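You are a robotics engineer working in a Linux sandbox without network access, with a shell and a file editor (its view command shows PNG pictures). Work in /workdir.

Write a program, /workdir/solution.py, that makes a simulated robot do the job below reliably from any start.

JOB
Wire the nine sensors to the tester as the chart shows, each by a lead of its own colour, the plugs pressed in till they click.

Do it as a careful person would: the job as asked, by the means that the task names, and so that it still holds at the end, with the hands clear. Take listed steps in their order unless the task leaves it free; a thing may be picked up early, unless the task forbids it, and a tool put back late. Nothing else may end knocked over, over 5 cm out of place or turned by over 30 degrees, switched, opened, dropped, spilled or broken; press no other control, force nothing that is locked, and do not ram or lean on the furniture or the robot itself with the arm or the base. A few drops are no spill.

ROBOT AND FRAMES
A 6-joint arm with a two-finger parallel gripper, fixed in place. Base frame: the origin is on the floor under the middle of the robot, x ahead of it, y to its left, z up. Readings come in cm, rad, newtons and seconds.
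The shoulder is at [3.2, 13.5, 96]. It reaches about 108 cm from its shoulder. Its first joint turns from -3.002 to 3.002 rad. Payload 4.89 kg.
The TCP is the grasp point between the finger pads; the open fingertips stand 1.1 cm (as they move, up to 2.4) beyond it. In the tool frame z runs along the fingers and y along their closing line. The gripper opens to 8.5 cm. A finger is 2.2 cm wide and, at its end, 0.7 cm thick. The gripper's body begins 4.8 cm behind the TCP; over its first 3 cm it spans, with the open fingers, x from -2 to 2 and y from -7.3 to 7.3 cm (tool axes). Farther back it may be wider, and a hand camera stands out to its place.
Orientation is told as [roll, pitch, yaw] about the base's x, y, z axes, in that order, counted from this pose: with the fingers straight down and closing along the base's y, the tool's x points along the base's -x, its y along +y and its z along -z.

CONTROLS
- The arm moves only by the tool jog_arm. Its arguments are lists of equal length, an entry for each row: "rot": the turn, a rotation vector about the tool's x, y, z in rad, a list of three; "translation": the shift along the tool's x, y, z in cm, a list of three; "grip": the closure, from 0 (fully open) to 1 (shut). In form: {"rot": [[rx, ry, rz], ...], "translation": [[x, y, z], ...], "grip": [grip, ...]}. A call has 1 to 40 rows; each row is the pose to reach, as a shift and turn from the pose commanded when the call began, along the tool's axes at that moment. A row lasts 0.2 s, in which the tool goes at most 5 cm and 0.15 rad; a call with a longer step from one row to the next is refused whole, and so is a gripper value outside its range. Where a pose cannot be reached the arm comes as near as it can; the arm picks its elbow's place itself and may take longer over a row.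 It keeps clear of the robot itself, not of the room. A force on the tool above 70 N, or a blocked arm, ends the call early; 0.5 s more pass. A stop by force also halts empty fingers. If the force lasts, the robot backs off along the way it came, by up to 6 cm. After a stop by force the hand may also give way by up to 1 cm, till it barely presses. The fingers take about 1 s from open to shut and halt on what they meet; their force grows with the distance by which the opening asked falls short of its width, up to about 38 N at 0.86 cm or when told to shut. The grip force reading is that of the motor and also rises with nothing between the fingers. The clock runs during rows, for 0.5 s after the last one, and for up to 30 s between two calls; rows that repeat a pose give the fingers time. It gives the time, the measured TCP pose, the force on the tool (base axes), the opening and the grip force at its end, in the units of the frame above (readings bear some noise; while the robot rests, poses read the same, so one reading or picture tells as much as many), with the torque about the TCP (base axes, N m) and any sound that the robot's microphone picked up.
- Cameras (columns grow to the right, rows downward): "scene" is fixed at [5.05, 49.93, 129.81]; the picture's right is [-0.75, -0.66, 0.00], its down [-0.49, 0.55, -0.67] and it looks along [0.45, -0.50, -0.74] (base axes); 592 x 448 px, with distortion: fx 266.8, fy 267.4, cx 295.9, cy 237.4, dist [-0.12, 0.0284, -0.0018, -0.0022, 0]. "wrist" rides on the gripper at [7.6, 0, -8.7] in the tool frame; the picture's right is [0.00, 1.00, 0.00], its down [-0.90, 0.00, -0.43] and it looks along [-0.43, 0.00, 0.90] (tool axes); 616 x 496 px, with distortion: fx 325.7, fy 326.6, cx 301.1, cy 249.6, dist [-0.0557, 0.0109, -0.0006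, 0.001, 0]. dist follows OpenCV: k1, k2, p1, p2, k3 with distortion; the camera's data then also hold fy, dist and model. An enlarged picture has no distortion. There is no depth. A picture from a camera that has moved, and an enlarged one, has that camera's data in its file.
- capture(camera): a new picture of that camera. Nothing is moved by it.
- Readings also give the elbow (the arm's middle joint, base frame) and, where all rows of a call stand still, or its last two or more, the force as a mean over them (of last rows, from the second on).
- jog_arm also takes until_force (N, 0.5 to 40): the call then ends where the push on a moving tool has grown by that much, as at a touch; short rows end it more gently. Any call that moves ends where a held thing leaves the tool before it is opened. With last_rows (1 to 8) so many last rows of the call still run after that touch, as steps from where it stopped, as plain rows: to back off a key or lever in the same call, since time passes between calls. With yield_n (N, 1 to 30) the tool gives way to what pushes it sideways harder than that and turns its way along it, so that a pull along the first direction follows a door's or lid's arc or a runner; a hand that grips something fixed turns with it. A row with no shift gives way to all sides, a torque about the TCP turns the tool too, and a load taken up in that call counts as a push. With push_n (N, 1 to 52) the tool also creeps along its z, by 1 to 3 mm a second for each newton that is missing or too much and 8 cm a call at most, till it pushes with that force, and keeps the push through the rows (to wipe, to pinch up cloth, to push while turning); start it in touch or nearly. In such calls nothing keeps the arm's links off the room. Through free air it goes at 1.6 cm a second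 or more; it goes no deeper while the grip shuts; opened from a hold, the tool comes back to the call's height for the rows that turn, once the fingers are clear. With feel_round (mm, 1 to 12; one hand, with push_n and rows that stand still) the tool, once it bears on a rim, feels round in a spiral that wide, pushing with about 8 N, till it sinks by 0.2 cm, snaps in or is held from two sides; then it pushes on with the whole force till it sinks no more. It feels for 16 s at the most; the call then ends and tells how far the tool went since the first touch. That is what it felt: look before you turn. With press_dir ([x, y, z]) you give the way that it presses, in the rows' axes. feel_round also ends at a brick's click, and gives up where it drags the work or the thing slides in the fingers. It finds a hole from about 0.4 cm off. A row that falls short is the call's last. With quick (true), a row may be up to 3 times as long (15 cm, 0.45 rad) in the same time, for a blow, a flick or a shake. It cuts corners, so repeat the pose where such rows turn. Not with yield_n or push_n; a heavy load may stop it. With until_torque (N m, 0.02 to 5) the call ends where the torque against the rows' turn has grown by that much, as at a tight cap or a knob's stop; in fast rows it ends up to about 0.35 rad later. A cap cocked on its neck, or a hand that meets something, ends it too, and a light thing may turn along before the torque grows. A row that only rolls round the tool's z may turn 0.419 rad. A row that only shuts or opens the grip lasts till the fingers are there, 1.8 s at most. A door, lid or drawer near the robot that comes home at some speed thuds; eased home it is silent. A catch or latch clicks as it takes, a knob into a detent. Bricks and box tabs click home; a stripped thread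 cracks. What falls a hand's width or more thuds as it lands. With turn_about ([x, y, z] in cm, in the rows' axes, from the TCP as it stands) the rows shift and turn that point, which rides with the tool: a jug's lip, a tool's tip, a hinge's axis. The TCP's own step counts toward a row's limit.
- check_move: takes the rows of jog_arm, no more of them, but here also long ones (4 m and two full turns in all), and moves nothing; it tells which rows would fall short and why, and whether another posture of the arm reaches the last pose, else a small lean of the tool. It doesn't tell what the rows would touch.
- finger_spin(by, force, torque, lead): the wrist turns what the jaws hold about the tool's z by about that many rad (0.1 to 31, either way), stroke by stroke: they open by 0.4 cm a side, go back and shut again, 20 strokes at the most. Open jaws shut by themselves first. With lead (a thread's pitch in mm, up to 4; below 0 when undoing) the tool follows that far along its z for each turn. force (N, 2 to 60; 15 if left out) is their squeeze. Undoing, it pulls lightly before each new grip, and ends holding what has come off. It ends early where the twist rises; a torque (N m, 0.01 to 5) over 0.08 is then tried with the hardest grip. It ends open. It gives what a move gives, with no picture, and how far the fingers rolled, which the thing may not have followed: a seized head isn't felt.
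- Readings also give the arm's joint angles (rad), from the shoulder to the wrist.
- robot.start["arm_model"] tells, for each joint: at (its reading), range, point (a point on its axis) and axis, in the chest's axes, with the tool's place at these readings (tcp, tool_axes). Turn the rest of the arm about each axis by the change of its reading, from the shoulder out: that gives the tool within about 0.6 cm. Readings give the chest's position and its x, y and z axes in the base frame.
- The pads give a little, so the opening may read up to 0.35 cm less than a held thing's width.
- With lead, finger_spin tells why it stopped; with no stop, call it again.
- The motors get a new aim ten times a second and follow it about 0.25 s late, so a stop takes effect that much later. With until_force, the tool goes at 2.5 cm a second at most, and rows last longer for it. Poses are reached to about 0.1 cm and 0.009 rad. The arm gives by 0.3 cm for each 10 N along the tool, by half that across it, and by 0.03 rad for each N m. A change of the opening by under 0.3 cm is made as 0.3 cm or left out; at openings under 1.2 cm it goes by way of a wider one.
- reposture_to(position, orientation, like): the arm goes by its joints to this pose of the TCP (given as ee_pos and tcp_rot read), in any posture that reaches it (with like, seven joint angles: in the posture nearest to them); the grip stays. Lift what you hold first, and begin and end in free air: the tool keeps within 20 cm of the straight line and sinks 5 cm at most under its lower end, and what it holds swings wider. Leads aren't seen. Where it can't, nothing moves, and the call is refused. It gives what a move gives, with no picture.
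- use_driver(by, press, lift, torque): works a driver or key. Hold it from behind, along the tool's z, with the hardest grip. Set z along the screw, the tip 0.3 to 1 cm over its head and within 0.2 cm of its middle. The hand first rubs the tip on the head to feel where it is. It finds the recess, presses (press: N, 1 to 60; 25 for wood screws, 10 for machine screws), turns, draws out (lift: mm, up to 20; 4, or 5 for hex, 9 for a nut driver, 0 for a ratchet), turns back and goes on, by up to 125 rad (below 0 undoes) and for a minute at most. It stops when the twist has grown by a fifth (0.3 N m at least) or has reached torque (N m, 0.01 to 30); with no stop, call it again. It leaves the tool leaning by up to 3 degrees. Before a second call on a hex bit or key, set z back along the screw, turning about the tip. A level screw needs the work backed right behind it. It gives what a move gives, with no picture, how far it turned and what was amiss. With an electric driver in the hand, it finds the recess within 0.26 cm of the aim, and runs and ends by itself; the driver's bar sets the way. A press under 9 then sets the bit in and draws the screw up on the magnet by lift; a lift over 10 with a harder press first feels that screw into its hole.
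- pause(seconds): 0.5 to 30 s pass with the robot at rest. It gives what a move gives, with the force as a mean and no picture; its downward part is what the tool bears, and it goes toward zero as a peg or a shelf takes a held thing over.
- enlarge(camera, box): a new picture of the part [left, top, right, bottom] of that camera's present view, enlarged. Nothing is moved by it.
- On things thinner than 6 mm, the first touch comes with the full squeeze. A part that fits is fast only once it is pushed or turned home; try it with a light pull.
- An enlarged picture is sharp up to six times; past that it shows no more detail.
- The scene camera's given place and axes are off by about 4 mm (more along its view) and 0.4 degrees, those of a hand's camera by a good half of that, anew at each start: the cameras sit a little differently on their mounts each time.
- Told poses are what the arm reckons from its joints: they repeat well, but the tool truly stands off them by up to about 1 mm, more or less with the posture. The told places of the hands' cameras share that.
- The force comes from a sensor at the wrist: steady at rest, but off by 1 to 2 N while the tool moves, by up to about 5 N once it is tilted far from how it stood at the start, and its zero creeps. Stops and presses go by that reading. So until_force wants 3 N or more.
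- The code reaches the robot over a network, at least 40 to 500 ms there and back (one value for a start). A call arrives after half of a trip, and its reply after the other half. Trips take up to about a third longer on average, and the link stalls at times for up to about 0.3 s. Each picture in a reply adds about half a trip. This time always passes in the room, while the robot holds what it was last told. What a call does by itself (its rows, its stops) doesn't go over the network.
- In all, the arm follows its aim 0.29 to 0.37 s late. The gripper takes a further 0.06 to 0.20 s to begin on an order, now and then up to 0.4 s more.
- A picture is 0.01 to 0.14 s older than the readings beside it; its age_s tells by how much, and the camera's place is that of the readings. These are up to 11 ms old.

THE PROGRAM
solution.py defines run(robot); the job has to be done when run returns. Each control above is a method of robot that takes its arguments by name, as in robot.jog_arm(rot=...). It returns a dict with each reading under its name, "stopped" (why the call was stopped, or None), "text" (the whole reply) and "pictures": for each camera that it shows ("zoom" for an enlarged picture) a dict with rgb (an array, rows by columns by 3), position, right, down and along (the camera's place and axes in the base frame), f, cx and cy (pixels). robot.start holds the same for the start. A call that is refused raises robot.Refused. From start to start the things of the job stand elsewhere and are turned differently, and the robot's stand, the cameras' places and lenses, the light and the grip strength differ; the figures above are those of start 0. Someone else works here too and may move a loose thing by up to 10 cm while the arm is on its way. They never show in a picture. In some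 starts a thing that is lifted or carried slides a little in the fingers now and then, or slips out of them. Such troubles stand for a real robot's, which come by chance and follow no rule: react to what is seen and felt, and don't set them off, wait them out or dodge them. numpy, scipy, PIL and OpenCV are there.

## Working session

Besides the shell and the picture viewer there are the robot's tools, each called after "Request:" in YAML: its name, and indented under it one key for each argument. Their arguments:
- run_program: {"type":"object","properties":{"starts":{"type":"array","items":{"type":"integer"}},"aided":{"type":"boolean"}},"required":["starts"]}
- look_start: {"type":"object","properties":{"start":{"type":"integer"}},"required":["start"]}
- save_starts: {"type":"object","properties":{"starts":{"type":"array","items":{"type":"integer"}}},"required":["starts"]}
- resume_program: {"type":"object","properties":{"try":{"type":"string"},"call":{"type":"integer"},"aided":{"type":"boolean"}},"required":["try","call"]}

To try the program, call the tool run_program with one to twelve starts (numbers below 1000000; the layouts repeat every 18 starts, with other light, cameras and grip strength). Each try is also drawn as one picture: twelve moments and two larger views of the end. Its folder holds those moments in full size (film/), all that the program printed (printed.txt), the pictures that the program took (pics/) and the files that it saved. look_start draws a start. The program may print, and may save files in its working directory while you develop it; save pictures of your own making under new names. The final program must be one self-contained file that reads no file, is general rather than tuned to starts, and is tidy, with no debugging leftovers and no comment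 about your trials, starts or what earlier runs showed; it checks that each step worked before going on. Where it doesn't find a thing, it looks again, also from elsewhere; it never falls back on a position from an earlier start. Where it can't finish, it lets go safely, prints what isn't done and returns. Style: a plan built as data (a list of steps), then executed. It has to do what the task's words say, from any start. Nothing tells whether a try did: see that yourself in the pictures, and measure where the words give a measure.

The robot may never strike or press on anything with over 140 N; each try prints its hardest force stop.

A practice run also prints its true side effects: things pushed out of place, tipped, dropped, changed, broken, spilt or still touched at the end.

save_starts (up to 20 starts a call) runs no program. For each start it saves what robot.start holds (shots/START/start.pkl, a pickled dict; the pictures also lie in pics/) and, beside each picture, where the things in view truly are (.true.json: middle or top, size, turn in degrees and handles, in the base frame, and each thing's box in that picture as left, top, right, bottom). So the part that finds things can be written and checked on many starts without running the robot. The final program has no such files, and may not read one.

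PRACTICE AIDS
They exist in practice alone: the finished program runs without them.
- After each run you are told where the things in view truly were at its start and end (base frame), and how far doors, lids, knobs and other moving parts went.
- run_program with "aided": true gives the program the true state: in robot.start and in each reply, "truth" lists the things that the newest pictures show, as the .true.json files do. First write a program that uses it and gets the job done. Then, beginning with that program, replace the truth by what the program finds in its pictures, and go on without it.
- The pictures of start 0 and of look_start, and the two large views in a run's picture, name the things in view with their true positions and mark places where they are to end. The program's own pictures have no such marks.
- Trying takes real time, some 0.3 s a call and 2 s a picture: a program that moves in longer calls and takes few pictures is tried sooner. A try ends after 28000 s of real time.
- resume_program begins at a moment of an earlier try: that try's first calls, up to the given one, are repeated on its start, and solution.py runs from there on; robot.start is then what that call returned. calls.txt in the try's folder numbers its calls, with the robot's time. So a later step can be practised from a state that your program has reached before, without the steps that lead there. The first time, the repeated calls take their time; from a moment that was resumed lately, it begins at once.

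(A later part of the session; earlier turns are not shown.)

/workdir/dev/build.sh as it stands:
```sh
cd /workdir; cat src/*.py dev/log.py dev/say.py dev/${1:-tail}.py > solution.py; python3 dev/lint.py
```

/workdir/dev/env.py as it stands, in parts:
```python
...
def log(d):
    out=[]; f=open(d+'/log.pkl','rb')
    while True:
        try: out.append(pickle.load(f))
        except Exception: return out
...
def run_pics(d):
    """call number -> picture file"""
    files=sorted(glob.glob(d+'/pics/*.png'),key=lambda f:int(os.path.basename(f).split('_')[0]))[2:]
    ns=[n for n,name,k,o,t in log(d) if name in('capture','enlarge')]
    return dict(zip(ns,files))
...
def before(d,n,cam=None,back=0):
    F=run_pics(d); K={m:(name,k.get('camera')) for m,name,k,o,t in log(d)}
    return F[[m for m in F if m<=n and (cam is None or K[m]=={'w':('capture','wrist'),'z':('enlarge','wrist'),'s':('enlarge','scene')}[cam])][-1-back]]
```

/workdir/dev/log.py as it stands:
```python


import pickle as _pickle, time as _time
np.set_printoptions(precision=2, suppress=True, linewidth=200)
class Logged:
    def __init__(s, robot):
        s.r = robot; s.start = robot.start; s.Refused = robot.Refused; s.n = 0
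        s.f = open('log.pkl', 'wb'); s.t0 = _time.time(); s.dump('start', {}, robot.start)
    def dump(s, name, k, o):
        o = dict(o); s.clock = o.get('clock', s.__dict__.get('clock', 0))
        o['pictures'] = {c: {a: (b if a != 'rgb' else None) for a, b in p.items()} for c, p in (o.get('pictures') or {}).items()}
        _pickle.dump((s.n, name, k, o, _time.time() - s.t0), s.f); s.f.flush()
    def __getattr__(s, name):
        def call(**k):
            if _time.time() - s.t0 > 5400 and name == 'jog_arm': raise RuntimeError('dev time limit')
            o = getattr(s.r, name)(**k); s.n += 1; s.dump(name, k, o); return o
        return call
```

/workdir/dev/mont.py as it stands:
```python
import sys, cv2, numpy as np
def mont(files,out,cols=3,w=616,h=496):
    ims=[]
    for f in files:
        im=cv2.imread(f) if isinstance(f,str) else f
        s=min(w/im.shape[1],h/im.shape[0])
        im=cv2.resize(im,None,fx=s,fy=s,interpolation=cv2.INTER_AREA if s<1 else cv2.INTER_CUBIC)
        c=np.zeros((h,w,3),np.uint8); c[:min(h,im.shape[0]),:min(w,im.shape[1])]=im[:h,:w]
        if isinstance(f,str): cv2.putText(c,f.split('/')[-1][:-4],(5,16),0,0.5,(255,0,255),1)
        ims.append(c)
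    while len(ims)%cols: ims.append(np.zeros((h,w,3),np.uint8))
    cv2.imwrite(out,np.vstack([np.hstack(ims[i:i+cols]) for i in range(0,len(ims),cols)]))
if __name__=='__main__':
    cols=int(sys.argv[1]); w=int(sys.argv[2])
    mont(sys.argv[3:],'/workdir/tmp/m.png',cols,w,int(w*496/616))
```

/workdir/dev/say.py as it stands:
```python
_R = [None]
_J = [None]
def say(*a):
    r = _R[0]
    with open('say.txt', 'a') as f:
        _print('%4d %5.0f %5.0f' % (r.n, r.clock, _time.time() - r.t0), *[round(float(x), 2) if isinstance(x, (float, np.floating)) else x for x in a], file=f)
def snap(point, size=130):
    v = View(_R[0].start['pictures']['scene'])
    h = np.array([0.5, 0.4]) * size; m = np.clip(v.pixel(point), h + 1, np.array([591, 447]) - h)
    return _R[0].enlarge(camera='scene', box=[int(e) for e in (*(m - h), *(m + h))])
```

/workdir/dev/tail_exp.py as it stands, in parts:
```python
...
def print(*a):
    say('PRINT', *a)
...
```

Request:
run_program:
  starts: [24,30,34,33]
  aided: true

```text
start 24: the program ran to its end; ended at 149 s after 86 calls; force stops 0; side effects: none; picture: runs/024_start24/film.png
truly, at the start (base frame, cm): red lead middle [69.7, 38.4, 74.3]; red plug middle [67.6, 29.2, 74.7], turned -84.0 degrees; red plug middle [71.6, 29.2, 74.7], turned -24.0 degrees; yellow lead middle [57.4, 22.4, 74.3]; yellow plug middle [60.5, 13.4, 74.7], turned -98.0 degrees; yellow plug middle [63.9, 15.5, 74.7], turned -71.0 degrees; blue lead middle [60.0, -37.2, 74.3]; blue plug middle [59.0, -27.8, 74.7], turned -93.0 degrees; blue plug middle [62.9, -28.2, 74.7], turned -28.0 degrees; red lead middle [75.7, 36.3, 74.3]; red plug middle [77.0, 26.9, 74.7], turned 129.0 degrees; red plug middle [80.7, 28.3, 74.7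], turned -54.0 degrees; yellow lead middle [65.9, -0.4, 74.3]; yellow plug middle [66.0, 9.1, 74.7], turned -100.0 degrees; yellow plug middle [69.9, 8.2, 74.7], turned -35.0 degrees; blue lead middle [79.3, -41.2, 74.3]
truly, at the end (base frame, cm): red lead middle [69.7, 38.4, 74.3]; red plug middle [67.6, 29.2, 74.7], turned -143.0 degrees; red plug middle [71.6, 29.2, 74.7], turned -24.0 degrees; yellow lead middle [57.4, 22.4, 74.3]; yellow plug middle [60.5, 13.4, 74.7], turned -98.0 degrees; yellow plug middle [63.9, 15.5, 74.7], turned -71.0 degrees; blue lead middle [60.0, -37.2, 74.3]; blue plug middle [59.0, -27.8, 74.7], turned -93.0 degrees; blue plug middle [62.9, -28.2, 74.7], turned -28.0 degrees; red lead middle [80.4, 15.1, 89.9]; red plug middle [75.5, 14.9, 82.0], turned -89.0 degrees; red plug middle [86.0, 11.0, 82.4], turned 77.0 degrees; yellow lead middle [65.9, -0.4, 74.3]; yellow plug middle [66.0, 9.1, 74.7], turned -100.0 degrees; yellow plug middle [69.9, 8.2, 74.7], turned -35.0 degrees; blue lead middle [79.3, -41.2, 74.3]

start 30: the program ran to its end; ended at 182 s after 86 calls; force stops 0; side effects: none; picture: runs/024_start30/film.png
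truly, at the start (base frame, cm): red lead middle [63.8, 18.8, 74.3]; red plug middle [59.1, 10.7, 74.7], turned -109.0 degrees; red plug middle [62.9, 9.4, 74.7], turned -73.0 degrees; yellow lead middle [50.0, 22.9, 74.3]; yellow plug middle [47.5, 13.7, 74.7], turned -94.0 degrees; yellow plug middle [51.5, 13.5, 74.7], turned -58.0 degrees; blue lead middle [59.9, -38.1, 74.3]; blue plug middle [55.9, -29.5, 74.7], turned 104.0 degrees; blue plug middle [59.8, -28.6, 74.7], turned 35.0 degrees; red lead middle [70.7, 21.2, 74.3]; red plug middle [68.1, 12.1, 74.7], turned -95.0 degrees; red plug middle [72.1, 11.8, 74.7], turned -59.0 degrees; yellow lead middle [55.6, -22.0, 74.3]; yellow plug middle [52.7, -14.1, 74.7], turned -120.0 degrees; yellow plug middle [56.3, -12.5, 74.7], turned -124.0 degrees; blue lead middle [69.4, -56.4, 74.3]
truly, at the end (base frame, cm): red lead middle [63.8, 18.8, 74.3]; red plug middle [59.1, 10.7, 74.7], turned -109.0 degrees; red plug middle [62.9, 9.4, 74.7], turned -73.0 degrees; yellow lead middle [50.0, 22.9, 74.3]; yellow plug middle [47.5, 13.7, 74.7], turned -94.0 degrees; yellow plug middle [51.5, 13.5, 74.7], turned -58.0 degrees; blue lead middle [59.9, -38.1, 74.3]; blue plug middle [55.9, -29.5, 74.7], turned 104.0 degrees; blue plug middle [59.8, -28.6, 74.7], turned 35.0 degrees; red lead middle [67.8, -5.1, 87.9]; red plug middle [65.5, -12.0, 82.0], turned -89.0 degrees; red plug middle [76.0, -4.0, 82.4], turned 37.0 degrees; yellow lead middle [55.6, -22.0, 74.3]; yellow plug middle [52.7, -14.1, 74.7], turned -120.0 degrees; yellow plug middle [56.3, -12.5, 74.7], turned -124.0 degrees; blue lead middle [69.4, -56.4, 74.3]

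start 34: the program ran to its end; ended at 146 s after 84 calls; force stops 0; side effects: none; picture: runs/024_start34/film.png
truly, at the start (base frame, cm): red lead middle [56.3, 18.8, 74.8]; red plug middle [49.4, 12.0, 74.7], turned 57.0 degrees; red plug middle [53.2, 10.7, 74.7], turned 152.0 degrees; yellow lead middle [49.0, 30.3, 74.3]; yellow plug middle [51.5, 21.2, 74.7], turned -93.0 degrees; yellow plug middle [55.1, 23.1, 74.7], turned 118.0 degrees; blue lead middle [54.2, -35.1, 74.3]; blue plug middle [52.1, -25.8, 74.7], turned -86.0 degrees; blue plug middle [56.1, -25.8, 74.7], turned -21.0 degrees; red lead middle [57.3, 25.9, 74.3]; red plug middle [61.0, 17.2, 74.7], turned 105.0 degrees; red plug middle [64.3, 19.5, 74.7], turned 6.0 degrees; yellow lead middle [52.5, -5.4, 74.3]; yellow plug middle [50.6, 3.8, 74.7], turned -88.0 degrees; yellow plug middle [54.6, 3.8, 74.7], turned -23.0 degrees; blue lead middle [71.0, -40.3, 74.3]
truly, at the end (base frame, cm): red lead middle [72.0, -2.2, 89.5]; red plug middle [65.5, -2.1, 82.0], turned -90.0 degrees; red plug middle [76.0, 2.0, 82.5], turned -159.0 degrees; yellow lead middle [48.9, 30.4, 74.3]; yellow plug middle [51.5, 21.2, 74.7], turned 70.0 degrees; yellow plug middle [54.8, 23.1, 74.7], turned -48.0 degrees; blue lead middle [54.2, -35.1, 74.3]; blue plug middle [52.1, -25.8, 74.7], turned -86.0 degrees; blue plug middle [56.1, -25.8, 74.7], turned -21.0 degrees; red lead middle [57.3, 25.9, 74.3]; red plug middle [61.0, 17.2, 74.7], turned -76.0 degrees; red plug middle [64.3, 19.5, 74.7], turned 6.0 degrees; yellow lead middle [52.5, -5.4, 74.3]; yellow plug middle [50.6, 3.8, 74.7], turned -88.0 degrees; yellow plug middle [54.6, 3.8, 74.7], turned -23.0 degrees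; blue lead middle [71.0, -40.3, 74.3]

start 33: the program ran to its end; ended at 155 s after 85 calls; force stops 0; side effects: none; picture: runs/024_start33/film.png
truly, at the start (base frame, cm): red lead middle [63.1, 21.5, 74.3]; red plug middle [65.6, 12.4, 74.7], turned 106.0 degrees; red plug middle [69.1, 14.2, 74.7], turned 127.0 degrees; yellow lead middle [62.2, 29.1, 74.4]; yellow plug middle [64.1, 19.8, 74.7], turned -67.0 degrees; yellow plug middle [67.7, 21.5, 74.7], turned 36.0 degrees; blue lead middle [72.0, -26.1, 74.5]; blue plug middle [66.1, -19.0, 74.7], turned 133.0 degrees; blue plug middle [69.5, -17.0, 74.7], turned 179.0 degrees; red lead middle [85.8, 33.5, 74.3]; red plug middle [80.0, 26.0, 74.7], turned -117.0 degrees; red plug middle [83.6, 24.3, 74.7], turned -81.0 degrees; yellow lead middle [68.7, -12.9, 74.3]; yellow plug middle [70.9, -5.3, 74.7], turned -155.0 degrees; yellow plug middle [74.8, -5.6, 74.7], turned 7.0 degrees; blue lead middle [84.0, -36.5, 74.3]
truly, at the end (base frame, cm): red lead middle [63.1, 21.5, 74.3]; red plug middle [65.6, 12.4, 74.7], turned 106.0 degrees; red plug middle [69.1, 14.2, 74.7], turned 127.0 degrees; yellow lead middle [62.2, 29.1, 74.4]; yellow plug middle [64.1, 19.8, 74.7], turned -67.0 degrees; yellow plug middle [67.7, 21.5, 74.7], turned 36.0 degrees; blue lead middle [84.4, -1.8, 89.5]; blue plug middle [91.0, -9.0, 82.5], turned 77.0 degrees; blue plug middle [80.5, 7.0, 82.0], turned 74.0 degrees; red lead middle [85.8, 33.5, 74.3]; red plug middle [80.0, 26.0, 74.7], turned -117.0 degrees; red plug middle [83.6, 24.3, 74.7], turned -81.0 degrees; yellow lead middle [69.0, -13.1, 74.3]; yellow plug middle [70.9, -5.3, 74.7], turned 66.0 degrees; yellow plug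 middle [74.8, -5.6, 74.7], turned 163.0 degrees; blue lead middle [84.0, -36.5, 74.3]
```

```bash
cd /workdir && sh dev/build.sh; mkdir -p keep; for d in runs/024_*; do mkdir -p keep/$(basename $d); cp -r $d/pics $d/log.pkl $d/say.txt keep/$(basename $d)/; done; python3 dev/brief.py runs/024_* | cut -c1-300
```

```text
== runs/024_start24
[18] 1-B c1: P60 h59 -.5* y90/125 M<56>(22 -2 t-6) P50 h56 y-103/2 -.8*  end ['79', '138', '234']
== runs/024_start30
[18] 1-B c-1: P60 h60 -.8* y90/125 M<56>(22 -1 t-9) P50 h52 y-143 -.6*  end ['79', '169', '261']
== runs/024_start33
[18] 3-G c-1: P60 h59 h56 -.8* y75/117 M<56>(14 -3 t26 d23 r-5) P45/c2 h44 y-102/2 -.5*  end ['78', '143', '248']
== runs/024_start34
[18] 7-C c-1: P60 h58 -.5* y90/125 M<56>(16 -3 t-1 d32 r3) P55 h54 y-159 *  end ['77', '135', '218']
```

```bash
cd /workdir && python3 - <<'E'
exec(open('/workdir/dev/env.py').read())
fs=[]
for k in (30,33,34):
    d=f'keep/024_start{k}'; F=run_pics(d)
    S=[n for n,name,kk,o,t in log(d) if name=='enlarge' and kk['camera']=='scene']
    if k==30: print(S)
    fs+=[F[S[i]] for i in (2,3)]+[before(d,56,'s'),before(d,56,'w')]
mont(fs,'tmp/m.png',4,380,304)
E
grep -h -E "pick|WIRE" runs/024_start24/say.txt | cut -c18-120; grep -A5 "WIRE 1-B" runs/022_start24/say.txt | grep pick | cut -c18-120
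```

```text
[28, 30, 32, 35, 38, 42, 45, 47, 49, 52, 55, 58, 60, 63, 66, 71, 74, 77, 81, 84, 86]
WIRE 1-B curl 1.0 False
pick 60.0 0.01 0.03 [ 1.47 27.93 -5.98] [ 0.34 -0.94  0.  ]
pick 50.0 0.16 0.04 [-11.43  34.92  -5.73] [-0.48  0.86 -0.18]
pick 60.0 0.0 0.08 [ 1.48 27.94 -5.97] [ 0.34 -0.94  0.  ]
```

View /workdir/tmp/m.png

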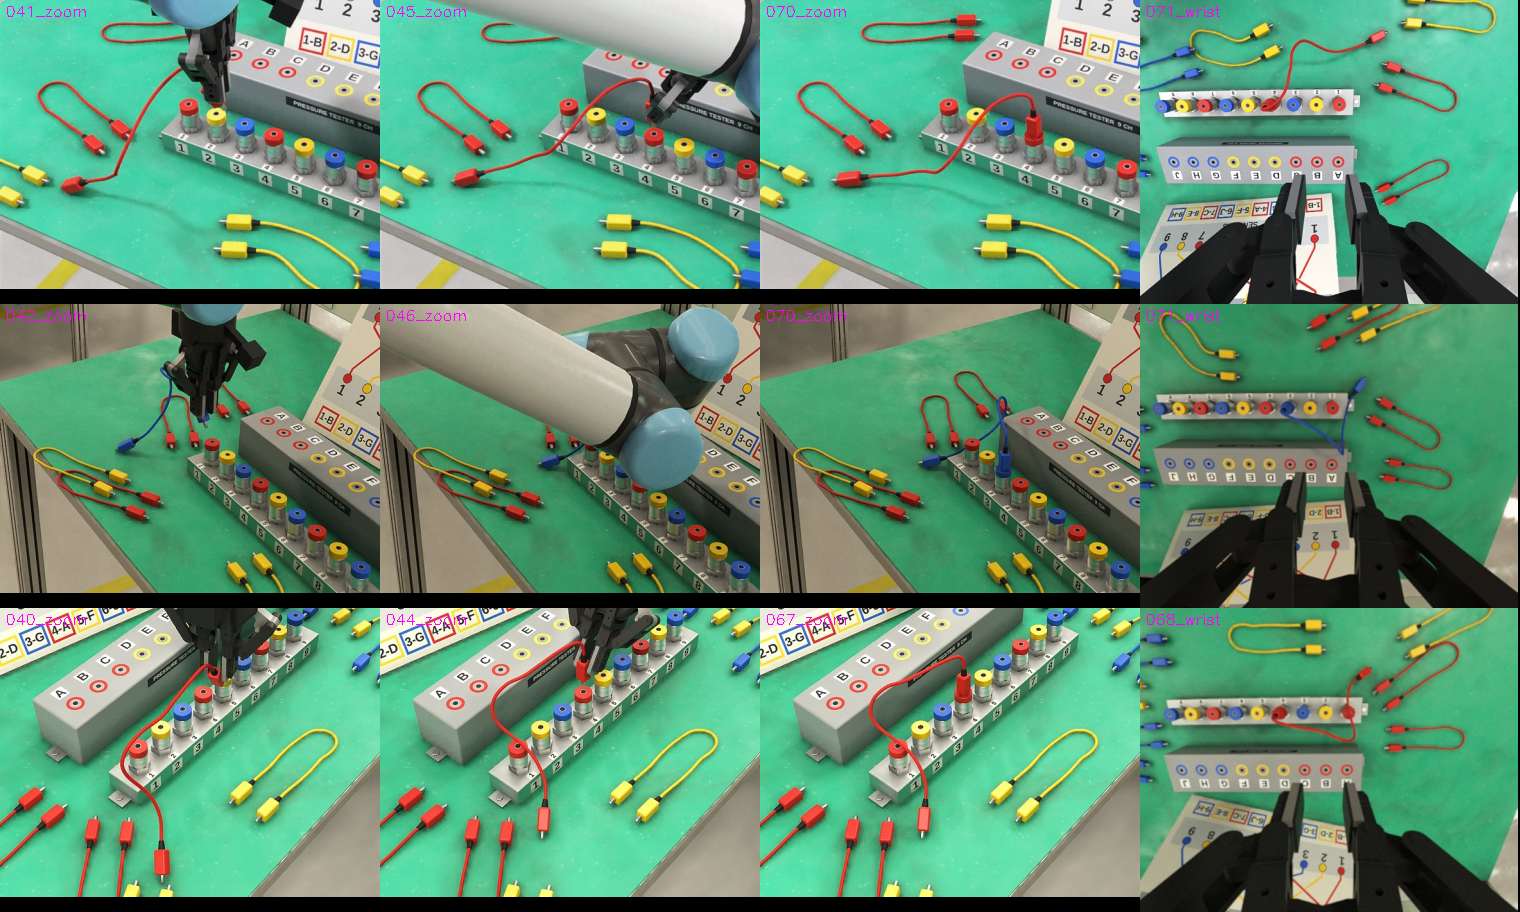

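```bash
cd /workdir && wc -l src/* && cat src/i_job.py
```

```text
   79 src/a_head.py
  112 src/b_view.py
  121 src/c_rack.py
   62 src/d_chart.py
  296 src/e_plugs.py
  146 src/f_arm.py
  203 src/g_cell.py
  249 src/h_choose.py
  588 src/i_job.py
   22 src/j_run.py
 1878 total
# ---------------------------------------------------------------- the job

ZONES = ((13, 31), (-9, 32), (-12, 0), (-9, -32), (13, -31))     # parts of the bench, behind and left of the sensors
RACK_ZONES = ((4, 11), (4, -11))
ATTEMPTS = 12


@dataclass
class Wire:
    """A line of the chart, with the lead that was taken for it."""
    sensor: int
    socket: int
    lead: Lead | None = None
    lanes: list = field(default_factory=list)     # the ways from the sensor to where the free plug has been laid
    strangers: list = field(default_factory=list)  # the other leads' plugs that lay on the bench at the time
    reach: float = 21.0                           # how far off it came to lie the last time
    misses: int = 0                               # attempts at the free plug since then

    @property
    def lane(self):
        return self.lanes[-1]

    @property
    def colour(self):
        return ROW_COLOURS["sensor"][self.sensor]

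    @property
    def ends(self):
        return [("sensor", self.sensor), ("tester", self.socket)]

    def __str__(self):
        return f"{ROW_LABELS['sensor'][self.sensor]}-{ROW_LABELS['tester'][self.socket]}"


class Job:
    def __init__(self, robot):
        self.arm = Arm(robot)
        self.bench = None
        self.held = None          # the plug between the fingers, in the tool's frame
        self.disturbed = []       # where leads were taken up or laid down since the map was last brought up to date
        self.eye_offsets = []     # where the camera saw sockets, from where they were expected

    # Moving

    def go(self, *goals, **options):
        arrived = self.arm.move(*goals, **options)
        self.check_grip()
        if not arrived:
            say("  STOP", self.arm.force, self.arm.reading["stopped"] and self.arm.reading["stopped"][:60], self.arm.pose[0], np.degrees(self.arm.reading["tcp_rot"]).round())
            raise Trouble("something is in the way")

    def feel(self, *goals):
        """Go slowly, and give up if the hand or its lead catches on something."""
        self.go(*goals, until_force=7)

    def travel(self, goal):
        way = self.bench.route(self.arm.aim, goal, max(self.arm.opening, self.arm.width))
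        (self.feel if self.held else self.go)(*way)

    def check_grip(self):
        if self.held and self.arm.width < 1.1:
            self.held = None
            self.disturbed.append(self.arm.pose[0])
            raise Trouble("the plug slipped out of the fingers")

    def withdraw(self):
        """Open the fingers and take the hand back and up, working it free if a cable hooks it."""
        arm = self.arm
        self.held = None
        arm.set_opening(np.clip(arm.width + 0.8, GRASP_OPENING, WIDE_OPENING))
        ways = [backed((arm.aim[0], arm.aim[1] @ turn([0, tilt, 0])), 4) for tilt in (0, 0.2, -0.2, 0.45, -0.45)]
        position, axes = next(filter(arm.linkage.reaches, ways), arm.aim)
        if position[2] > BENCH_Z + 30:
            return
        arm.move((position, axes), until_force=6)
        ahead = np.cross(UP, axes[:, 1])
        # Each try is a shift forth and aside before the hand rises, and the force at which it gives up.
        for forth, aside, limit in ((0, 0, 5), (0, 0, 5), (3, 0, 5), (0, 3, 5), (0, -3, 5), (-3, 0, 5), (6, 0, 5),
                                    (-6, 0, 6), (0, 6, 6), (0, -6, 6), (0, 0, 12), (0, 0, 30)):
            low = self.bench.within_reach((position + forth * ahead + aside * axes[:, 1] + UP, axes))
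            arm.move(low, self.bench.within_reach(raised(low, 12)), until_force=limit)
            if not arm.reading["stopped"]:
                return
            say("  RETREAT stop", forth, aside, arm.force)
        raise Trouble("the hand is caught")

    def let_go(self):
        """Lower what the hand holds till it rests on something, and take the hand away."""
        if self.held:
            self.disturbed.append(self.arm.aim[0])
            self.arm.move(raised(self.arm.aim, BENCH_Z + 2 - self.arm.aim[0][2]), until_force=6)
        self.withdraw()

    # Looking

    def view_of(self, target, distance, yaw, pitch=0.1):
        """A picture of a place, from the asked side or else from where the arm can go."""
        poses = [viewpoint(target, distance + more, y, p) for more in (0, 6, 12) for y in (yaw, yaw_of(target))
                 for p in (pitch, pitch - 0.2, pitch - 0.4, pitch - 0.6, pitch - 0.8)]
        pose = next((p for p in poses if self.bench.clearance(p, self.arm.opening, arches=True) > 2), None)
        if pose is None:
            raise Trouble("there is no place to look from")
        self.travel(pose)
        return self.arm.look()

    def find_rack(self):
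        """Look from above, first where the scene camera suggests, till both rows of sockets are in view."""
        arm = self.arm
        places = [70 * heading(bearing) + BENCH_Z * UP for bearing in (0, 0.4, 0.8, 0.2, -0.4, -0.8, -0.2)]
        centre = work_centre(View(arm.robot.start["pictures"]["scene"]))
        if centre is not None:
            places = [turn(swing * UP) @ centre for swing in (0, 0.15, -0.15)] + places
        for place in places:
            place = min(np.linalg.norm(place[:2]), 78) * heading(yaw_of(place)) + (BENCH_Z + 7) * UP
            arm.move(viewpoint(place, 42, yaw_of(place), 0))
            view = arm.look()
            rows = find_rows(view)
            if len(rows) == 2 and np.linalg.norm(rows["sensor"].local(rows["tester"].middle)[:2] - [10.5, 0]) < 5:
                return view, rows
        raise Trouble("the sensors and the tester were not found")

    def survey(self):
        """Measure the sockets, read the chart and map the loose leads."""
        arm = self.arm
        view, rows = self.find_rack()
        views, row = [view], rows["sensor"]
        back, left, _ = row.axes.T
        for swivel in (0, 0.25, -0.25, 0.5):
            for target, distance, yaw, pitch in ((row.middle + 3 * back - 6 * left, 29, -1.0, 0.0),
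                                                 (row.middle + 3 * back + 6 * left, 29, 1.0, 0.0),
                                                 (row.middle + 22 * back + 5 * UP, 42, 0.0, -0.6)):
                arm.move(viewpoint(target, distance + 8 * abs(swivel), row.yaw + yaw + swivel, pitch))
                views.append(arm.look())
            try:
                sheet = views[-1]
                self.bench = Bench(arm.linkage, rows, read_chart(sheet, rows["tester"]))
                views += [self.view_of(self.bench.place(*zone, 0), 44, row.yaw, 0.0) for zone in ZONES]
                rows, arm.mount = adjust(views, rows)
                self.bench = Bench(arm.linkage, rows, read_chart(sheet, rows["tester"]))
            except Trouble as trouble:
                print(f"Looking again: {trouble}.")
                continue
            for view in views[:1] + views[-len(ZONES):]:
                self.bench.update(view)
            return
        raise Trouble("the sockets and the chart could not be measured")

    def look_over(self, place):
        """Bring the map up to date around a place."""
        back, left, _ = self.bench.frame.local(place)
        target = self.bench.place(np.clip(back, -12, 13 if abs(left) > 20 else -8), left, 0)
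        self.bench.update(self.view_of(target, 38, self.bench.frame.yaw))

    def measure(self, colour, place, yaw, pitch=0.4, top=2.0):
        """The loose plugs of a colour around a place and up to a height above the bench, seen from two sides."""
        target = np.array([*place[:2], BENCH_Z + top / 2])
        views = [self.view_of(target, 31, yaw + swivel, pitch) for swivel in (0.5, -0.5)]
        return plugs_in_space(views, colour, BENCH_Z + np.arange(0.7, top, 0.4), np.arange(0, min(top / 2, 1.6), 0.25),
                              lambda at: (self.bench.distance(at) > 0.4) & (np.linalg.norm(at - target, axis=-1) < 16))

    def find_lead(self, wire):
        """Choose a loose lead for a wire, searching the bench and the rack if the map has none."""
        bench = self.bench
        while self.disturbed:
            self.look_over(self.disturbed.pop())
        searches = [(zone, False) for zone in ZONES] + [(zone, True) for zone in ZONES + RACK_ZONES]
        while (lead := choose_lead(bench, wire.sensor)[1]) is None:
            if not searches:
                raise Missing("no lead of that colour can be got at")
            zone, closely = searches.pop(0)
            place = bench.place(*zone, 0)
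            if closely:
                bench.loose += self.measure(wire.colour, place, yaw_of(place), -0.4, 11)
            else:
                self.look_over(place)
        return lead

    def find_free_plug(self, wire):
        """The other plug of the lead that is in a wire's sensor, or None."""
        bench = self.bench
        anchor, socket = map(bench.socket, wire.ends)
        lanes = [wire.lane] + [heading(bench.frame.yaw + angle) for angle in (2.2, -2.2)]
        searches = [(anchor + 19 * lane, yaw_of(-lane)) for lane in lanes]
        searches.insert(0 if wire.lead.coiled else 1, (anchor, bench.frame.yaw, -0.6, 11))
        for place, *viewing in searches + [((anchor + socket) / 2, bench.frame.yaw, -0.2, 11)]:
            plugs = [plug for plug in self.measure(wire.colour, place, *viewing)
                     if np.linalg.norm(plug.tail - anchor) < CABLE and not any(map(plug.matches, wire.strangers))]
            for plug in sorted(plugs, key=lambda plug: np.linalg.norm(plug.centre - place) + 20 * bench.mapped(plug)):
                middle = bench.place(-3, bench.frame.local((anchor + plug.centre) / 2)[1], 0)
                if joined(self.view_of(middle, 42, bench.frame.yaw), plug, seated_plug(wire.colour, anchor)):
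                    return plug
                say("  UNJOINED", bench.frame.local(plug.centre))
            # Other cables may hide this one; a single new plug on the lane or by the sensor is the lead's own.
            new = [plug for plug in plugs if not bench.mapped(plug)]
            if len(new) == 1 and any(np.linalg.norm((new[0].centre - anchor - along * wire.lane)[:2]) < 6
                                     for along in (0, 20)):
                return new[0]
        return None

    def see_closely(self, plug):
        seen = plug_up_close(self.arm.look_closely(plug.centre), plug)
        if seen is None:
            raise Trouble("the plug is not where it was")
        return seen

    def inspect(self):
        """Measure how the plug sits in the fingers. Gives the picture, and whether it showed the plug."""
        arm = self.arm
        view = arm.look_closely(arm.pose[0] + arm.pose[1] @ [-0.4, 0, 2.6])
        seen = gripped_plug(view, arm.pose, self.held, np.pi / 4 * (arm.width > 1.6))
        self.held = seen or self.held
        return view, seen is not None

    # Handling

    def close_on(self, plug):
        """Shut the fingers on a plug. Tells whether they met it."""
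        self.arm.set_opening(0.0)
        self.held = plug.seen_from(self.arm.pose) if 1.15 < self.arm.width < 2.1 else None
        return self.held is not None

    def approach(self, plug, wished_lean):
        """Bring the open hand over a loose plug. Gives the plug as it is seen from there, and the grasp for it."""
        arm, bench = self.arm, self.bench
        for _ in range(3):
            grasp = choose_grasp(bench, plug, wished_lean)
            if grasp is None:
                raise Trouble("the hand cannot get at the plug")
            grasp = widened(bench, plug, grasp)
            near, arm.opening = grasp.pose(plug, 2), grasp.opening
            if np.linalg.norm(arm.aim[0] - near[0]) > 4 or np.linalg.norm(turn_between(arm.aim[1], near[1])) > 0.6:
                self.travel(bench.within_reach(raised(near, 6)))
            self.feel(near)
            seen = self.see_closely(plug)
            say("pick", np.degrees(grasp.lean), grasp.cost, np.linalg.norm(seen.tip - plug.tip), bench.frame.local(seen.centre), seen.way)
            settled, plug = np.linalg.norm([seen.tip - plug.tip, seen.tail - plug.tail]) < 0.8, seen
            if settled:
                break
        return plug, grasp

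    def draw_aside(self, plug):
        """Take a plug by its pin and lay it clear of its neighbours. Gives it as it lies there."""
        arm = self.arm
        swivel, shift = choose_pinch(self.bench, plug)
        axes = pinch_pose(plug, swivel)[1]
        self.withdraw()
        self.travel(self.bench.within_reach((plug.centre - 4 * axes[:, 0] + 5 * UP, axes)))
        plug = self.see_closely(plug)
        short, pose = pinch_pose(plug, swivel, 1.3), pinch_pose(plug, swivel)
        arm.set_opening(PIN_OPENING)
        self.feel(raised(short, 2.5), short, pose)
        snap(plug.tip, 60)
        arm.set_opening(0.0)
        say("PINCH", arm.width, shift)
        goal = pose[0] + shift, pose[1]
        self.feel(raised(pose, 2), raised(goal, 2), raised(goal, 0.2))
        snap(plug.tip, 60)
        self.withdraw()
        return replace(plug, centre=plug.centre + shift)

    def pick(self, plug, wished_lean):
        """Grasp a loose plug and lift it a little. If the fingers find no room beside it, it is drawn aside."""
        arm = self.arm
        for attempt in range(2):
            plug, grasp = self.approach(self.draw_aside(plug) if attempt else plug, wished_lean)
            pose = grasp.pose(plug)
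            arm.move(grasp.pose(plug, 1.6), pose, until_force=6)
            if np.linalg.norm(arm.pose[0] - pose[0]) < 0.6 and self.close_on(plug):
                self.feel(grasp.pose(plug, 2))
                return
            say("  MISS", arm.pose[0] - pose[0], arm.width)
        raise Trouble("the fingers did not get hold of the plug")

    def secure(self, wire, wished_lean):
        """See that the held plug sits so that it can be pressed in.

        If it does not, it is set down, and the hand swings round it with the fingers too near for it to turn."""
        arm = self.arm
        if self.inspect()[1] and self.held.fit_to_press:
            return
        plug = self.set_down(wire)
        grasp = choose_grasp(self.bench, plug, wished_lean)
        for _ in range(3 if grasp else 0):
            leans = np.linspace(arm.linkage.angles(arm.aim)[1], grasp.lean, 4)
            self.held = None
            arm.set_opening(arm.width + 0.45)
            arm.move(*(replace(grasp, lean=lean, opening=arm.opening).pose(plug) for lean in leans), until_force=7)
            say("REGRIP", np.degrees(grasp.lean), grasp.cost, arm.reading["stopped"])
            snap(plug.tip, 60)
            if not self.close_on(plug):
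                break
            self.inspect()
            plug = self.held.carried(arm.pose)
            if self.held.fit_to_press:
                self.feel(grasp.pose(plug, 2))
                return
        self.withdraw()
        raise Trouble("the plug sits badly in the fingers")

    def hoist(self, place):
        """Lift the held lead off the place where it lies till it hangs free in front of the sensors."""
        arm, bench = self.arm, self.bench
        yaw = arm.linkage.angles(arm.aim)[0]
        back, left, _ = bench.frame.local(place)
        front = bench.place(-11, left, 0)
        # A lead that lies among the sockets has to come straight up, or its plug wedges between them.
        routes = [(bench.place(4, np.clip(left + aside, -20, 20), 0), HANG + 20) for aside in (0, 10, -10)]
        if back < -3 or abs(left) > 23:
            routes.insert(0, (place if back > -11 and abs(left) > 23 else front, HANG + 5))
        for over, height in routes:
            try:
                self.feel(bench.within_reach(raised(arm.aim, 5)),
                          *(hanging_pose(bench, self.held, at, height, yaw) for at in (over, front)))
                return
            except Trouble:
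                if self.held is None:
                    raise
                self.feel(raised(arm.aim, -8))
        raise Trouble("the lead is caught")

    def trail(self, touchdown, toward, height, yaw):
        """Set the hanging plug down and draw the lead out from there, coming down to a height."""
        def hanging(place, level):
            return hanging_pose(self.bench, self.held, place, level, yaw)

        self.go(hanging(touchdown, HANG + 5), eased=True)
        self.go(hanging(touchdown, HANG + 1), hanging(touchdown + (toward - touchdown) / 4, HANG - 4),
                hanging(toward, height), step=2, eased=True)

    def under_cable(self):
        """Roughly where the held lead lies or hangs."""
        arm = self.arm
        return self.held.carried(arm.pose).centre + (LOOP + 1) * heading(arm.linkage.angles(arm.aim)[0])

    def set_down(self, wire):
        """Bring the held plug down where it is easy to grasp, and give it as it lies there."""
        arm, bench = self.arm, self.bench
        if wire.ends[0] in bench.seated:
            side = np.sign(wire.lane @ bench.frame.axes[:, 1])
            place = bench.socket(wire.ends[0]) + bench.frame.axes @ [-11.5, side * np.sqrt(wire.reach ** 2 - 144), 0]
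            way = heading(bench.frame.yaw - side * np.radians(74))
        else:
            self.hoist(self.under_cable())
            place, way = choose_spot(bench, self.under_cable())
            self.disturbed.append(place)
            bench.marks.append((place, -5))      # the cable bends at the held end, which then no longer lies well
            self.trail(place + 22 * way, place + (LOOP + 2) * way, 14, yaw_of(way))
        plug = level_plug(wire.colour, [*place[:2], BENCH_Z + HALF_BODY[0]], -way)
        axes = tool_axes(yaw_of(way), np.clip(self.held.lean, -0.6, 0.85))
        pose = plug.centre - axes @ self.held.centre, axes
        self.travel(raised(pose, 3))
        arm.move(raised(pose, 0.2), until_force=7)
        return plug

    def in_hole(self):
        """Whether the held plug's pin stands in a hole, as told by a small move aside."""
        arm = self.arm
        arm.move(arm.pose)
        (position, axes), force = arm.aim, arm.force
        arm.move((position + 0.4 * axes[:, 1], axes))
        resistance = (force - arm.force) @ axes[:, 1]
        say("  HOLE", resistance)
        arm.move((position, axes))
        return resistance > 4

    def push_shoulder(self, mouth):
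        """Push the plug in a socket on with the fingertips behind its body, which bears more than a grip does.

        If it does not click, it ends gripped as usual."""
        arm, axes = self.arm, self.arm.aim[1]
        held, self.held = plug_in_hand(self.held.colour, self.held.lean), None
        shoulder = mouth + 2 * HALF_BODY[2] * UP - axes @ PAD_CORNER, axes
        arm.set_opening(2.0)
        arm.move(raised(shoulder, 0.8), until_force=10)
        arm.set_opening(0.3)
        for beyond in (1.3, 2.1):
            if not arm.clicked:
                arm.move(raised(shoulder, -beyond), step=0.25)
                say("  SHOULDER", arm.width, (arm.pose[0] - shoulder[0]), arm.force, arm.clicked)
        snap(mouth, 80)
        arm.move(raised(shoulder, 0.3))
        if not arm.clicked:
            pose = mouth - 0.7 * PIN * UP - axes @ held.tip, axes
            arm.set_opening(GRASP_OPENING)
            arm.move(pose, until_force=10)
            if not self.close_on(held.carried(pose)):
                self.disturbed.append(mouth)
                raise Trouble("the plug fell out of the socket")

    def push_home(self, mouth):
        """Push the held plug down into the socket under it. Tells whether it clicked."""
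        def depth():
            say("  push", 0.3 + 0.9 * bool(force), self.held.carried(arm.pose).tip - mouth, arm.force, arm.clicked)
            return (mouth - self.held.carried(arm.pose).tip)[2]

        arm = self.arm
        arm.clicked = force = False
        flush = arm.aim[0] + mouth - self.held.carried(arm.pose).tip, arm.aim[1]
        # The first push only feels for the hole.
        arm.move(raised(flush, 0.3), raised(flush, -PIN - 0.3), step=0.25, until_force=10)
        if (sunk := depth()) > 0 and not arm.clicked:
            force = True
            arm.move(raised(flush, -sunk), raised(flush, -PIN - 1.2), step=0.25, until_force=35)
            if depth() > 0.45 and not arm.clicked and self.in_hole() and not arm.clicked:
                self.push_shoulder(mouth)
        if self.held:
            self.go(raised(arm.pose, -0.05 if arm.clicked else 2), step=1)
        return arm.clicked

    def press(self, end, yaw):
        """Bring the held plug down on a socket, press it in till it clicks, and let go."""
        def over(*places):
            poses = [upright_pose(self.held, socket + out * outward + height * UP, yaw) for out, height in places]
            return [pose for pose in poses[:-1] if bench.clearance(pose, arm.width, fingers=False) > 0.3] + poses[-1:]

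        arm, bench = self.arm, self.bench
        socket, frame = bench.socket(end), turn(yaw * UP)
        # Coming in low and from outside the rows, the hand pushes other cables aside instead of down on the socket.
        outward, offset = (-bench.frame.axes[:, 0], 4) if end[0] == "sensor" else (bench.frame.axes[:, 0], 0)
        for attempt, miss in enumerate(((0, 0), (0, 0), (0.2, 0), (-0.2, 0), (0, 0.2), (0, -0.2))):
            if attempt:
                self.feel(*over((0, 1.5), (offset, 5)))
            if not (self.inspect()[1] or attempt == 0) or not self.held.fit_to_press:
                raise Trouble("the plug has slid in the fingers")
            if attempt:
                arm.move(*over((3.5, 5), (3.5, 0.3), (-2, 0.3), (0, 0.3)), until_force=6)
                self.go(*over((0, 1.2)), step=1)
            else:
                self.feel(*over((offset, 5), (offset, 1.2), (0, 1.2)))
            view, _ = self.inspect()
            pixel = eye_pixel(view, socket, end[0], self.held.colour)
            if pixel is not None:
                self.eye_offsets.append((view.at_height(pixel, socket[2]) - socket) @ frame)
            mouth = socket + frame @ (np.median(self.eye_offsets[-3:] or [np.zeros(3)], 0) + [*miss, 0])
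            arm.move(upright_pose(self.held, mouth + 0.5 * UP, yaw), until_force=10)
            if self.push_home(mouth):
                bench.seated[end] = yaw
                self.withdraw()
                return
            snap(socket)
        raise Trouble("the plug did not click")

    def grip_seated(self, end):
        """Shut the fingers on the plug in a socket. Tells whether it is still there."""
        arm, bench = self.arm, self.bench
        socket, held = bench.socket(end), plug_in_hand(ROW_COLOURS[end[0]][end[1]], 1.05)
        others = copy.copy(bench)
        others.seated = {other: yaw for other, yaw in bench.seated.items() if other != end}
        pose = upright_pose(held, socket - PIN * UP, choose_yaw(others, held, end, bench.seated[end])[1])
        behind = backed(pose, 4)
        arm.opening = GRASP_OPENING
        self.travel(bench.within_reach(raised(behind, 12)))
        self.feel(behind, pose)
        if not self.close_on(held.carried(pose)):
            del bench.seated[end]
        return self.held is not None

    def unplug(self, end):
        if not self.grip_seated(end):
            raise Trouble("the plug is no longer in its socket")
        del self.bench.seated[end]
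        self.go(raised(self.arm.aim, 3), step=0.3)

    # Steps

    def plug_sensor(self, wire, place, lane=None, yaw=None):
        """Lift the held lead off a place, lay its free plug on a lane and press the held one into the sensor."""
        bench = self.bench
        socket = bench.socket(wire.ends[0])
        if lane is None:
            _, lane, yaw = choose_lane(bench, wire.sensor, wire.lead, wire.lanes)
        wire.lanes.append(lane)
        wire.strangers, wire.misses = list(bench.loose), 0
        self.hoist(place)
        self.disturbed.append(socket + 20 * lane)
        length = min(28, -17.5 / (lane @ bench.frame.axes[:, 0]))
        slant = wrap(yaw_of(lane) - bench.frame.yaw)
        laying = bench.frame.yaw + np.sign(slant) * max(abs(slant) - 0.33, abs(yaw - bench.frame.yaw))
        self.trail(socket + length * lane, socket + 0.43 * length * lane, 15, laying)
        self.press(wire.ends[0], yaw := choose_yaw(bench, self.held, wire.ends[0], yaw)[1])
        say("  yaw", np.degrees(yaw - bench.frame.yaw), "lane", np.degrees(wrap(yaw_of(wire.lane) - bench.frame.yaw)))

    def plug_tester(self, wire, plug):
        """Bring the free plug of the sensor's lead over the sensors and press it into the tester."""
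        arm, bench = self.arm, self.bench
        anchor, socket = map(bench.socket, wire.ends)
        if not wire.misses:
            wire.reach = np.clip(np.linalg.norm((plug.centre - anchor)[:2]) + 2, 16, 21)
        wire.misses += 1
        self.pick(plug, 50)
        self.secure(wire, 50)
        start = arm.linkage.angles(arm.aim)[0]
        homeward = yaw_of(socket - anchor) + np.copysign(np.pi, start - bench.frame.yaw)
        _, yaw = choose_yaw(bench, self.held, wire.ends[1], homeward)
        say("  yaw", np.degrees(yaw - bench.frame.yaw), "cost", _)
        halfway = np.array([*(anchor + arm.aim[0])[:2] / 2, socket[2] + 13])
        self.feel(raised(arm.aim, 2), upright_pose(self.held, halfway, (start + yaw) / 2),
                  bench.within_reach(upright_pose(self.held, socket + 13 * UP, yaw)))
        self.press(wire.ends[1], yaw)

    def lay_anew(self, wire, plug):
        """Take a lead out of its sensor to lay its free plug, which is None if it was not found, in a better place."""
        bench, end = self.bench, wire.ends[0]
        laid_badly = plug and not wire.misses and bench.frame.local(plug.centre)[0] > -8
        lane = correct_lane(bench, end, wire.lane, plug) if laid_badly else ()
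        self.unplug(end)
        say("UNPLUGGED")
        self.plug_sensor(wire, plug.centre if plug else self.under_cable(), *lane)

    def advance(self, wire):
        """Bring a wire one step on, from whatever state its lead is in."""
        bench = self.bench
        sensor, socket = wire.ends
        if sensor in bench.seated:
            plug = self.find_free_plug(wire)
            anchor, lane, side = bench.socket(sensor), wire.lane, np.sign(wire.lane @ bench.frame.axes[:, 1])
            plug and say("  MATE along", (plug.centre - anchor) @ lane, "front", (plug.centre - anchor) @ np.cross(UP, lane) * side, "turn", side * np.degrees(wrap(yaw_of(plug.way) - yaw_of(lane))), "dip", np.degrees(np.arcsin(-plug.way[2])), "roll", np.degrees(np.arcsin(plug.axes[2, 1])))
            if plug and wire.misses < 3 and choose_grasp(bench, plug):
                self.plug_tester(wire, plug)
            else:
                self.lay_anew(wire, plug)
            return
        if socket in bench.seated:
            self.unplug(socket)
        else:
            wire.lead = self.find_lead(wire)
            say("WIRE", wire, "curl", wire.lead.curl, wire.lead.coiled)
            self.disturbed.append(wire.lead.plug.centre)
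            bench.marks.append((wire.lead.plug.centre, 3))
            bench.take(replace(wire.lead, mate=None))
            self.pick(wire.lead.plug, 60)
            bench.take(wire.lead)
            self.secure(wire, 60)
        self.plug_sensor(wire, self.under_cable())

    def connect(self, wire):
        """Wire one sensor to its socket."""
        bench = self.bench
        bench.marks.clear()
        for _ in range(ATTEMPTS):
            try:
                if self.arm.latched < len(bench.seated):
                    self.check()
                if all(end in bench.seated for end in wire.ends):
                    return
                self.advance(wire)
            except Missing:
                raise
            except Trouble as trouble:
                say("TROUBLE", trouble)
                snap(self.arm.pose[0])
                try:
                    if self.held:
                        self.set_down(wire)
                except Trouble as further:
                    say("TROUBLE", further)
                self.let_go()
        raise Trouble("it did not work in several attempts")

    def check(self):
        """Look whether every plug still stands in its socket. Feel for the doubtful ones, and press them again.

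        Any plug is in doubt, the least seen first, as long as more were heard to come out than are known to be."""
        arm, bench = self.arm, self.bench
        sightings = dict.fromkeys(reversed(bench.seated), 0)

        def doubtful(end):
            return not sightings[end] or arm.latched < len(bench.seated)

        for swivel, pitch, left in itertools.product((0, 0.5, -0.5), (-0.7, -0.4), (9, -9)):
            if any(map(doubtful, sightings)):
                view = self.view_of(bench.place(5, left, 9), 30, bench.frame.yaw + swivel, pitch)
                for end in filter(doubtful, sightings):
                    sightings[end] += stands(view, seated_plug(ROW_COLOURS[end[0]][end[1]], bench.socket(end)))
                say("DOUBT", sum(map(doubtful, sightings)))
        for end in filter(doubtful, sorted(sightings, key=sightings.get)):
            say("RESEAT", end, sightings[end], arm.latched, len(bench.seated))
            with contextlib.suppress(Trouble):
                if self.grip_seated(end):
                    self.go(raised(arm.aim, -1.2), arm.aim, step=0.25)
            self.withdraw()
        if arm.latched < len(bench.seated):
            print("A plug was heard to come out, but was not found.")
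        arm.latched = len(bench.seated)

    def park(self):
        self.let_go()
        self.travel((self.bench.place(-18, 0, 32), tool_axes(self.bench.frame.yaw)))
```

```bash
cd /workdir && cat src/a_head.py src/j_run.py && cat dev/build.sh && ls dev runs | tail -50
```

```text
"""Wire nine sensors to a tester with patch leads, as the chart behind the tester shows.

The wrist camera surveys the sockets and reads the chart. For each line of the chart the robot then
takes a lead of that colour by one plug, lays the other plug down in front of the sensors, presses the
first into the sensor, picks the second up and presses it into the tester.

Units are cm, rad and N. A pose is a pair (position, rotation matrix) in the base frame.
"""
import contextlib
import copy
import itertools
from dataclasses import dataclass, field, replace

import cv2
import numpy as np
from scipy import ndimage, optimize
from scipy.spatial.transform import Rotation

UP = np.array([0.0, 0.0, 1.0])
TOOL_DOWN = np.diag([-1.0, 1.0, -1.0])

# The things of the job.
COLOURS = ("red", "yellow", "blue")
ROW_COLOURS = {"sensor": COLOURS * 3, "tester": tuple(c for c in COLOURS for _ in range(3))}
ROW_LABELS = {"sensor": "123456789", "tester": "ABCDEFGHJ"}
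ROW_HEIGHT = {"sensor": 6.7, "tester": 7.0}      # socket mouths above the bench
EYE_RADIUS = {"sensor": 0.35, "tester": 0.7}     # uncoloured middle of a socket's coloured ring
PITCH = 4.0
BENCH_Z = 74.0
HALF_BODY = np.array([0.7, 0.7, 1.4])            # a plug's body; its z points to the pin
BODY_ROUNDING = 0.2
PIN = 1.0
BOOT = 1.0
CABLE = 29.0

# The hand.
PAD_CORNER = np.array([1.1, 0.0, 2.4])           # a fingertip's corner on the camera's side
FINGER = 0.7                                     # a fingertip's thickness
FULL_OPENING = 8.5


class Trouble(Exception):
    """A step did not work."""


class Missing(Trouble):
    """A thing was not found in a search of the whole bench."""


def unit(v):
    v = np.asarray(v, float)
    return v / np.linalg.norm(v, axis=-1, keepdims=True)


def turn(vector):
    return cv2.Rodrigues(np.asarray(vector, float))[0]


def turn_between(a, b):
    """The rotation vector, in the axes of a, that turns a into b."""
    return Rotation.from_matrix(a.T @ b).as_rotvec()


def heading(yaw):
    return np.array([np.cos(yaw), np.sin(yaw), 0.0])


def yaw_of(v):
    return float(np.arctan2(v[1], v[0]))


def wrap(angle):
    return (angle + np.pi) % (2 * np.pi) - np.pi


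def tool_axes(yaw, pitch=0.0, roll=0.0):
    return Rotation.from_euler("xyz", [roll, pitch, yaw]).as_matrix() @ TOOL_DOWN




def run(robot):
    job = Job(robot)
    try:
        job.survey()
    except Trouble as trouble:
        print(f"Nothing is wired: {trouble}.")
        return

    wires = [Wire(sensor, job.bench.chart.wiring[sensor]) for sensor in choose_order(job.bench)]
    wiring = [(f"Wiring {wire}", job.connect, wire) for wire in wires]
    # The second round only makes good what failed or what the check found loose.
    plan = [*wiring, ("Checking the plugs", job.check)] * 2 + [("Parking", job.park)]
    for name, action, *arguments in plan:
        try:
            action(*arguments)
        except Trouble as trouble:
            print(f"{name}: {trouble}.")

    undone = [str(wire) for wire in wires if not all(end in job.bench.seated for end in wire.ends)]
    print(f"Not wired: {', '.join(undone)}." if undone else "All nine sensors are wired.")
cd /workdir; cat src/*.py dev/log.py dev/say.py dev/${1:-tail}.py > solution.py; python3 dev/lint.py
015_start17
015_start9
016_start0
016_start10
016_start17
016_start9
017_start10
017_start14
017_start2
017_start9
018_start1
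018_start14
018_start16
018_start17
018_start2
018_start3
018_start7
018_start9
019_start10
019_start11
019_start2
019_start7
020_start0
020_start13
020_start5
020_start7
021_start0
021_start13
021_start5
021_start7
022_start20
022_start22
022_start24
022_start26
022_start27
022_start30
022_start33
022_start34
023_start34
023_start37
023_start39
023_start46
023_start47
023_start50
023_start52
023_start53
024_start24
024_start30
024_start33
024_start34
```

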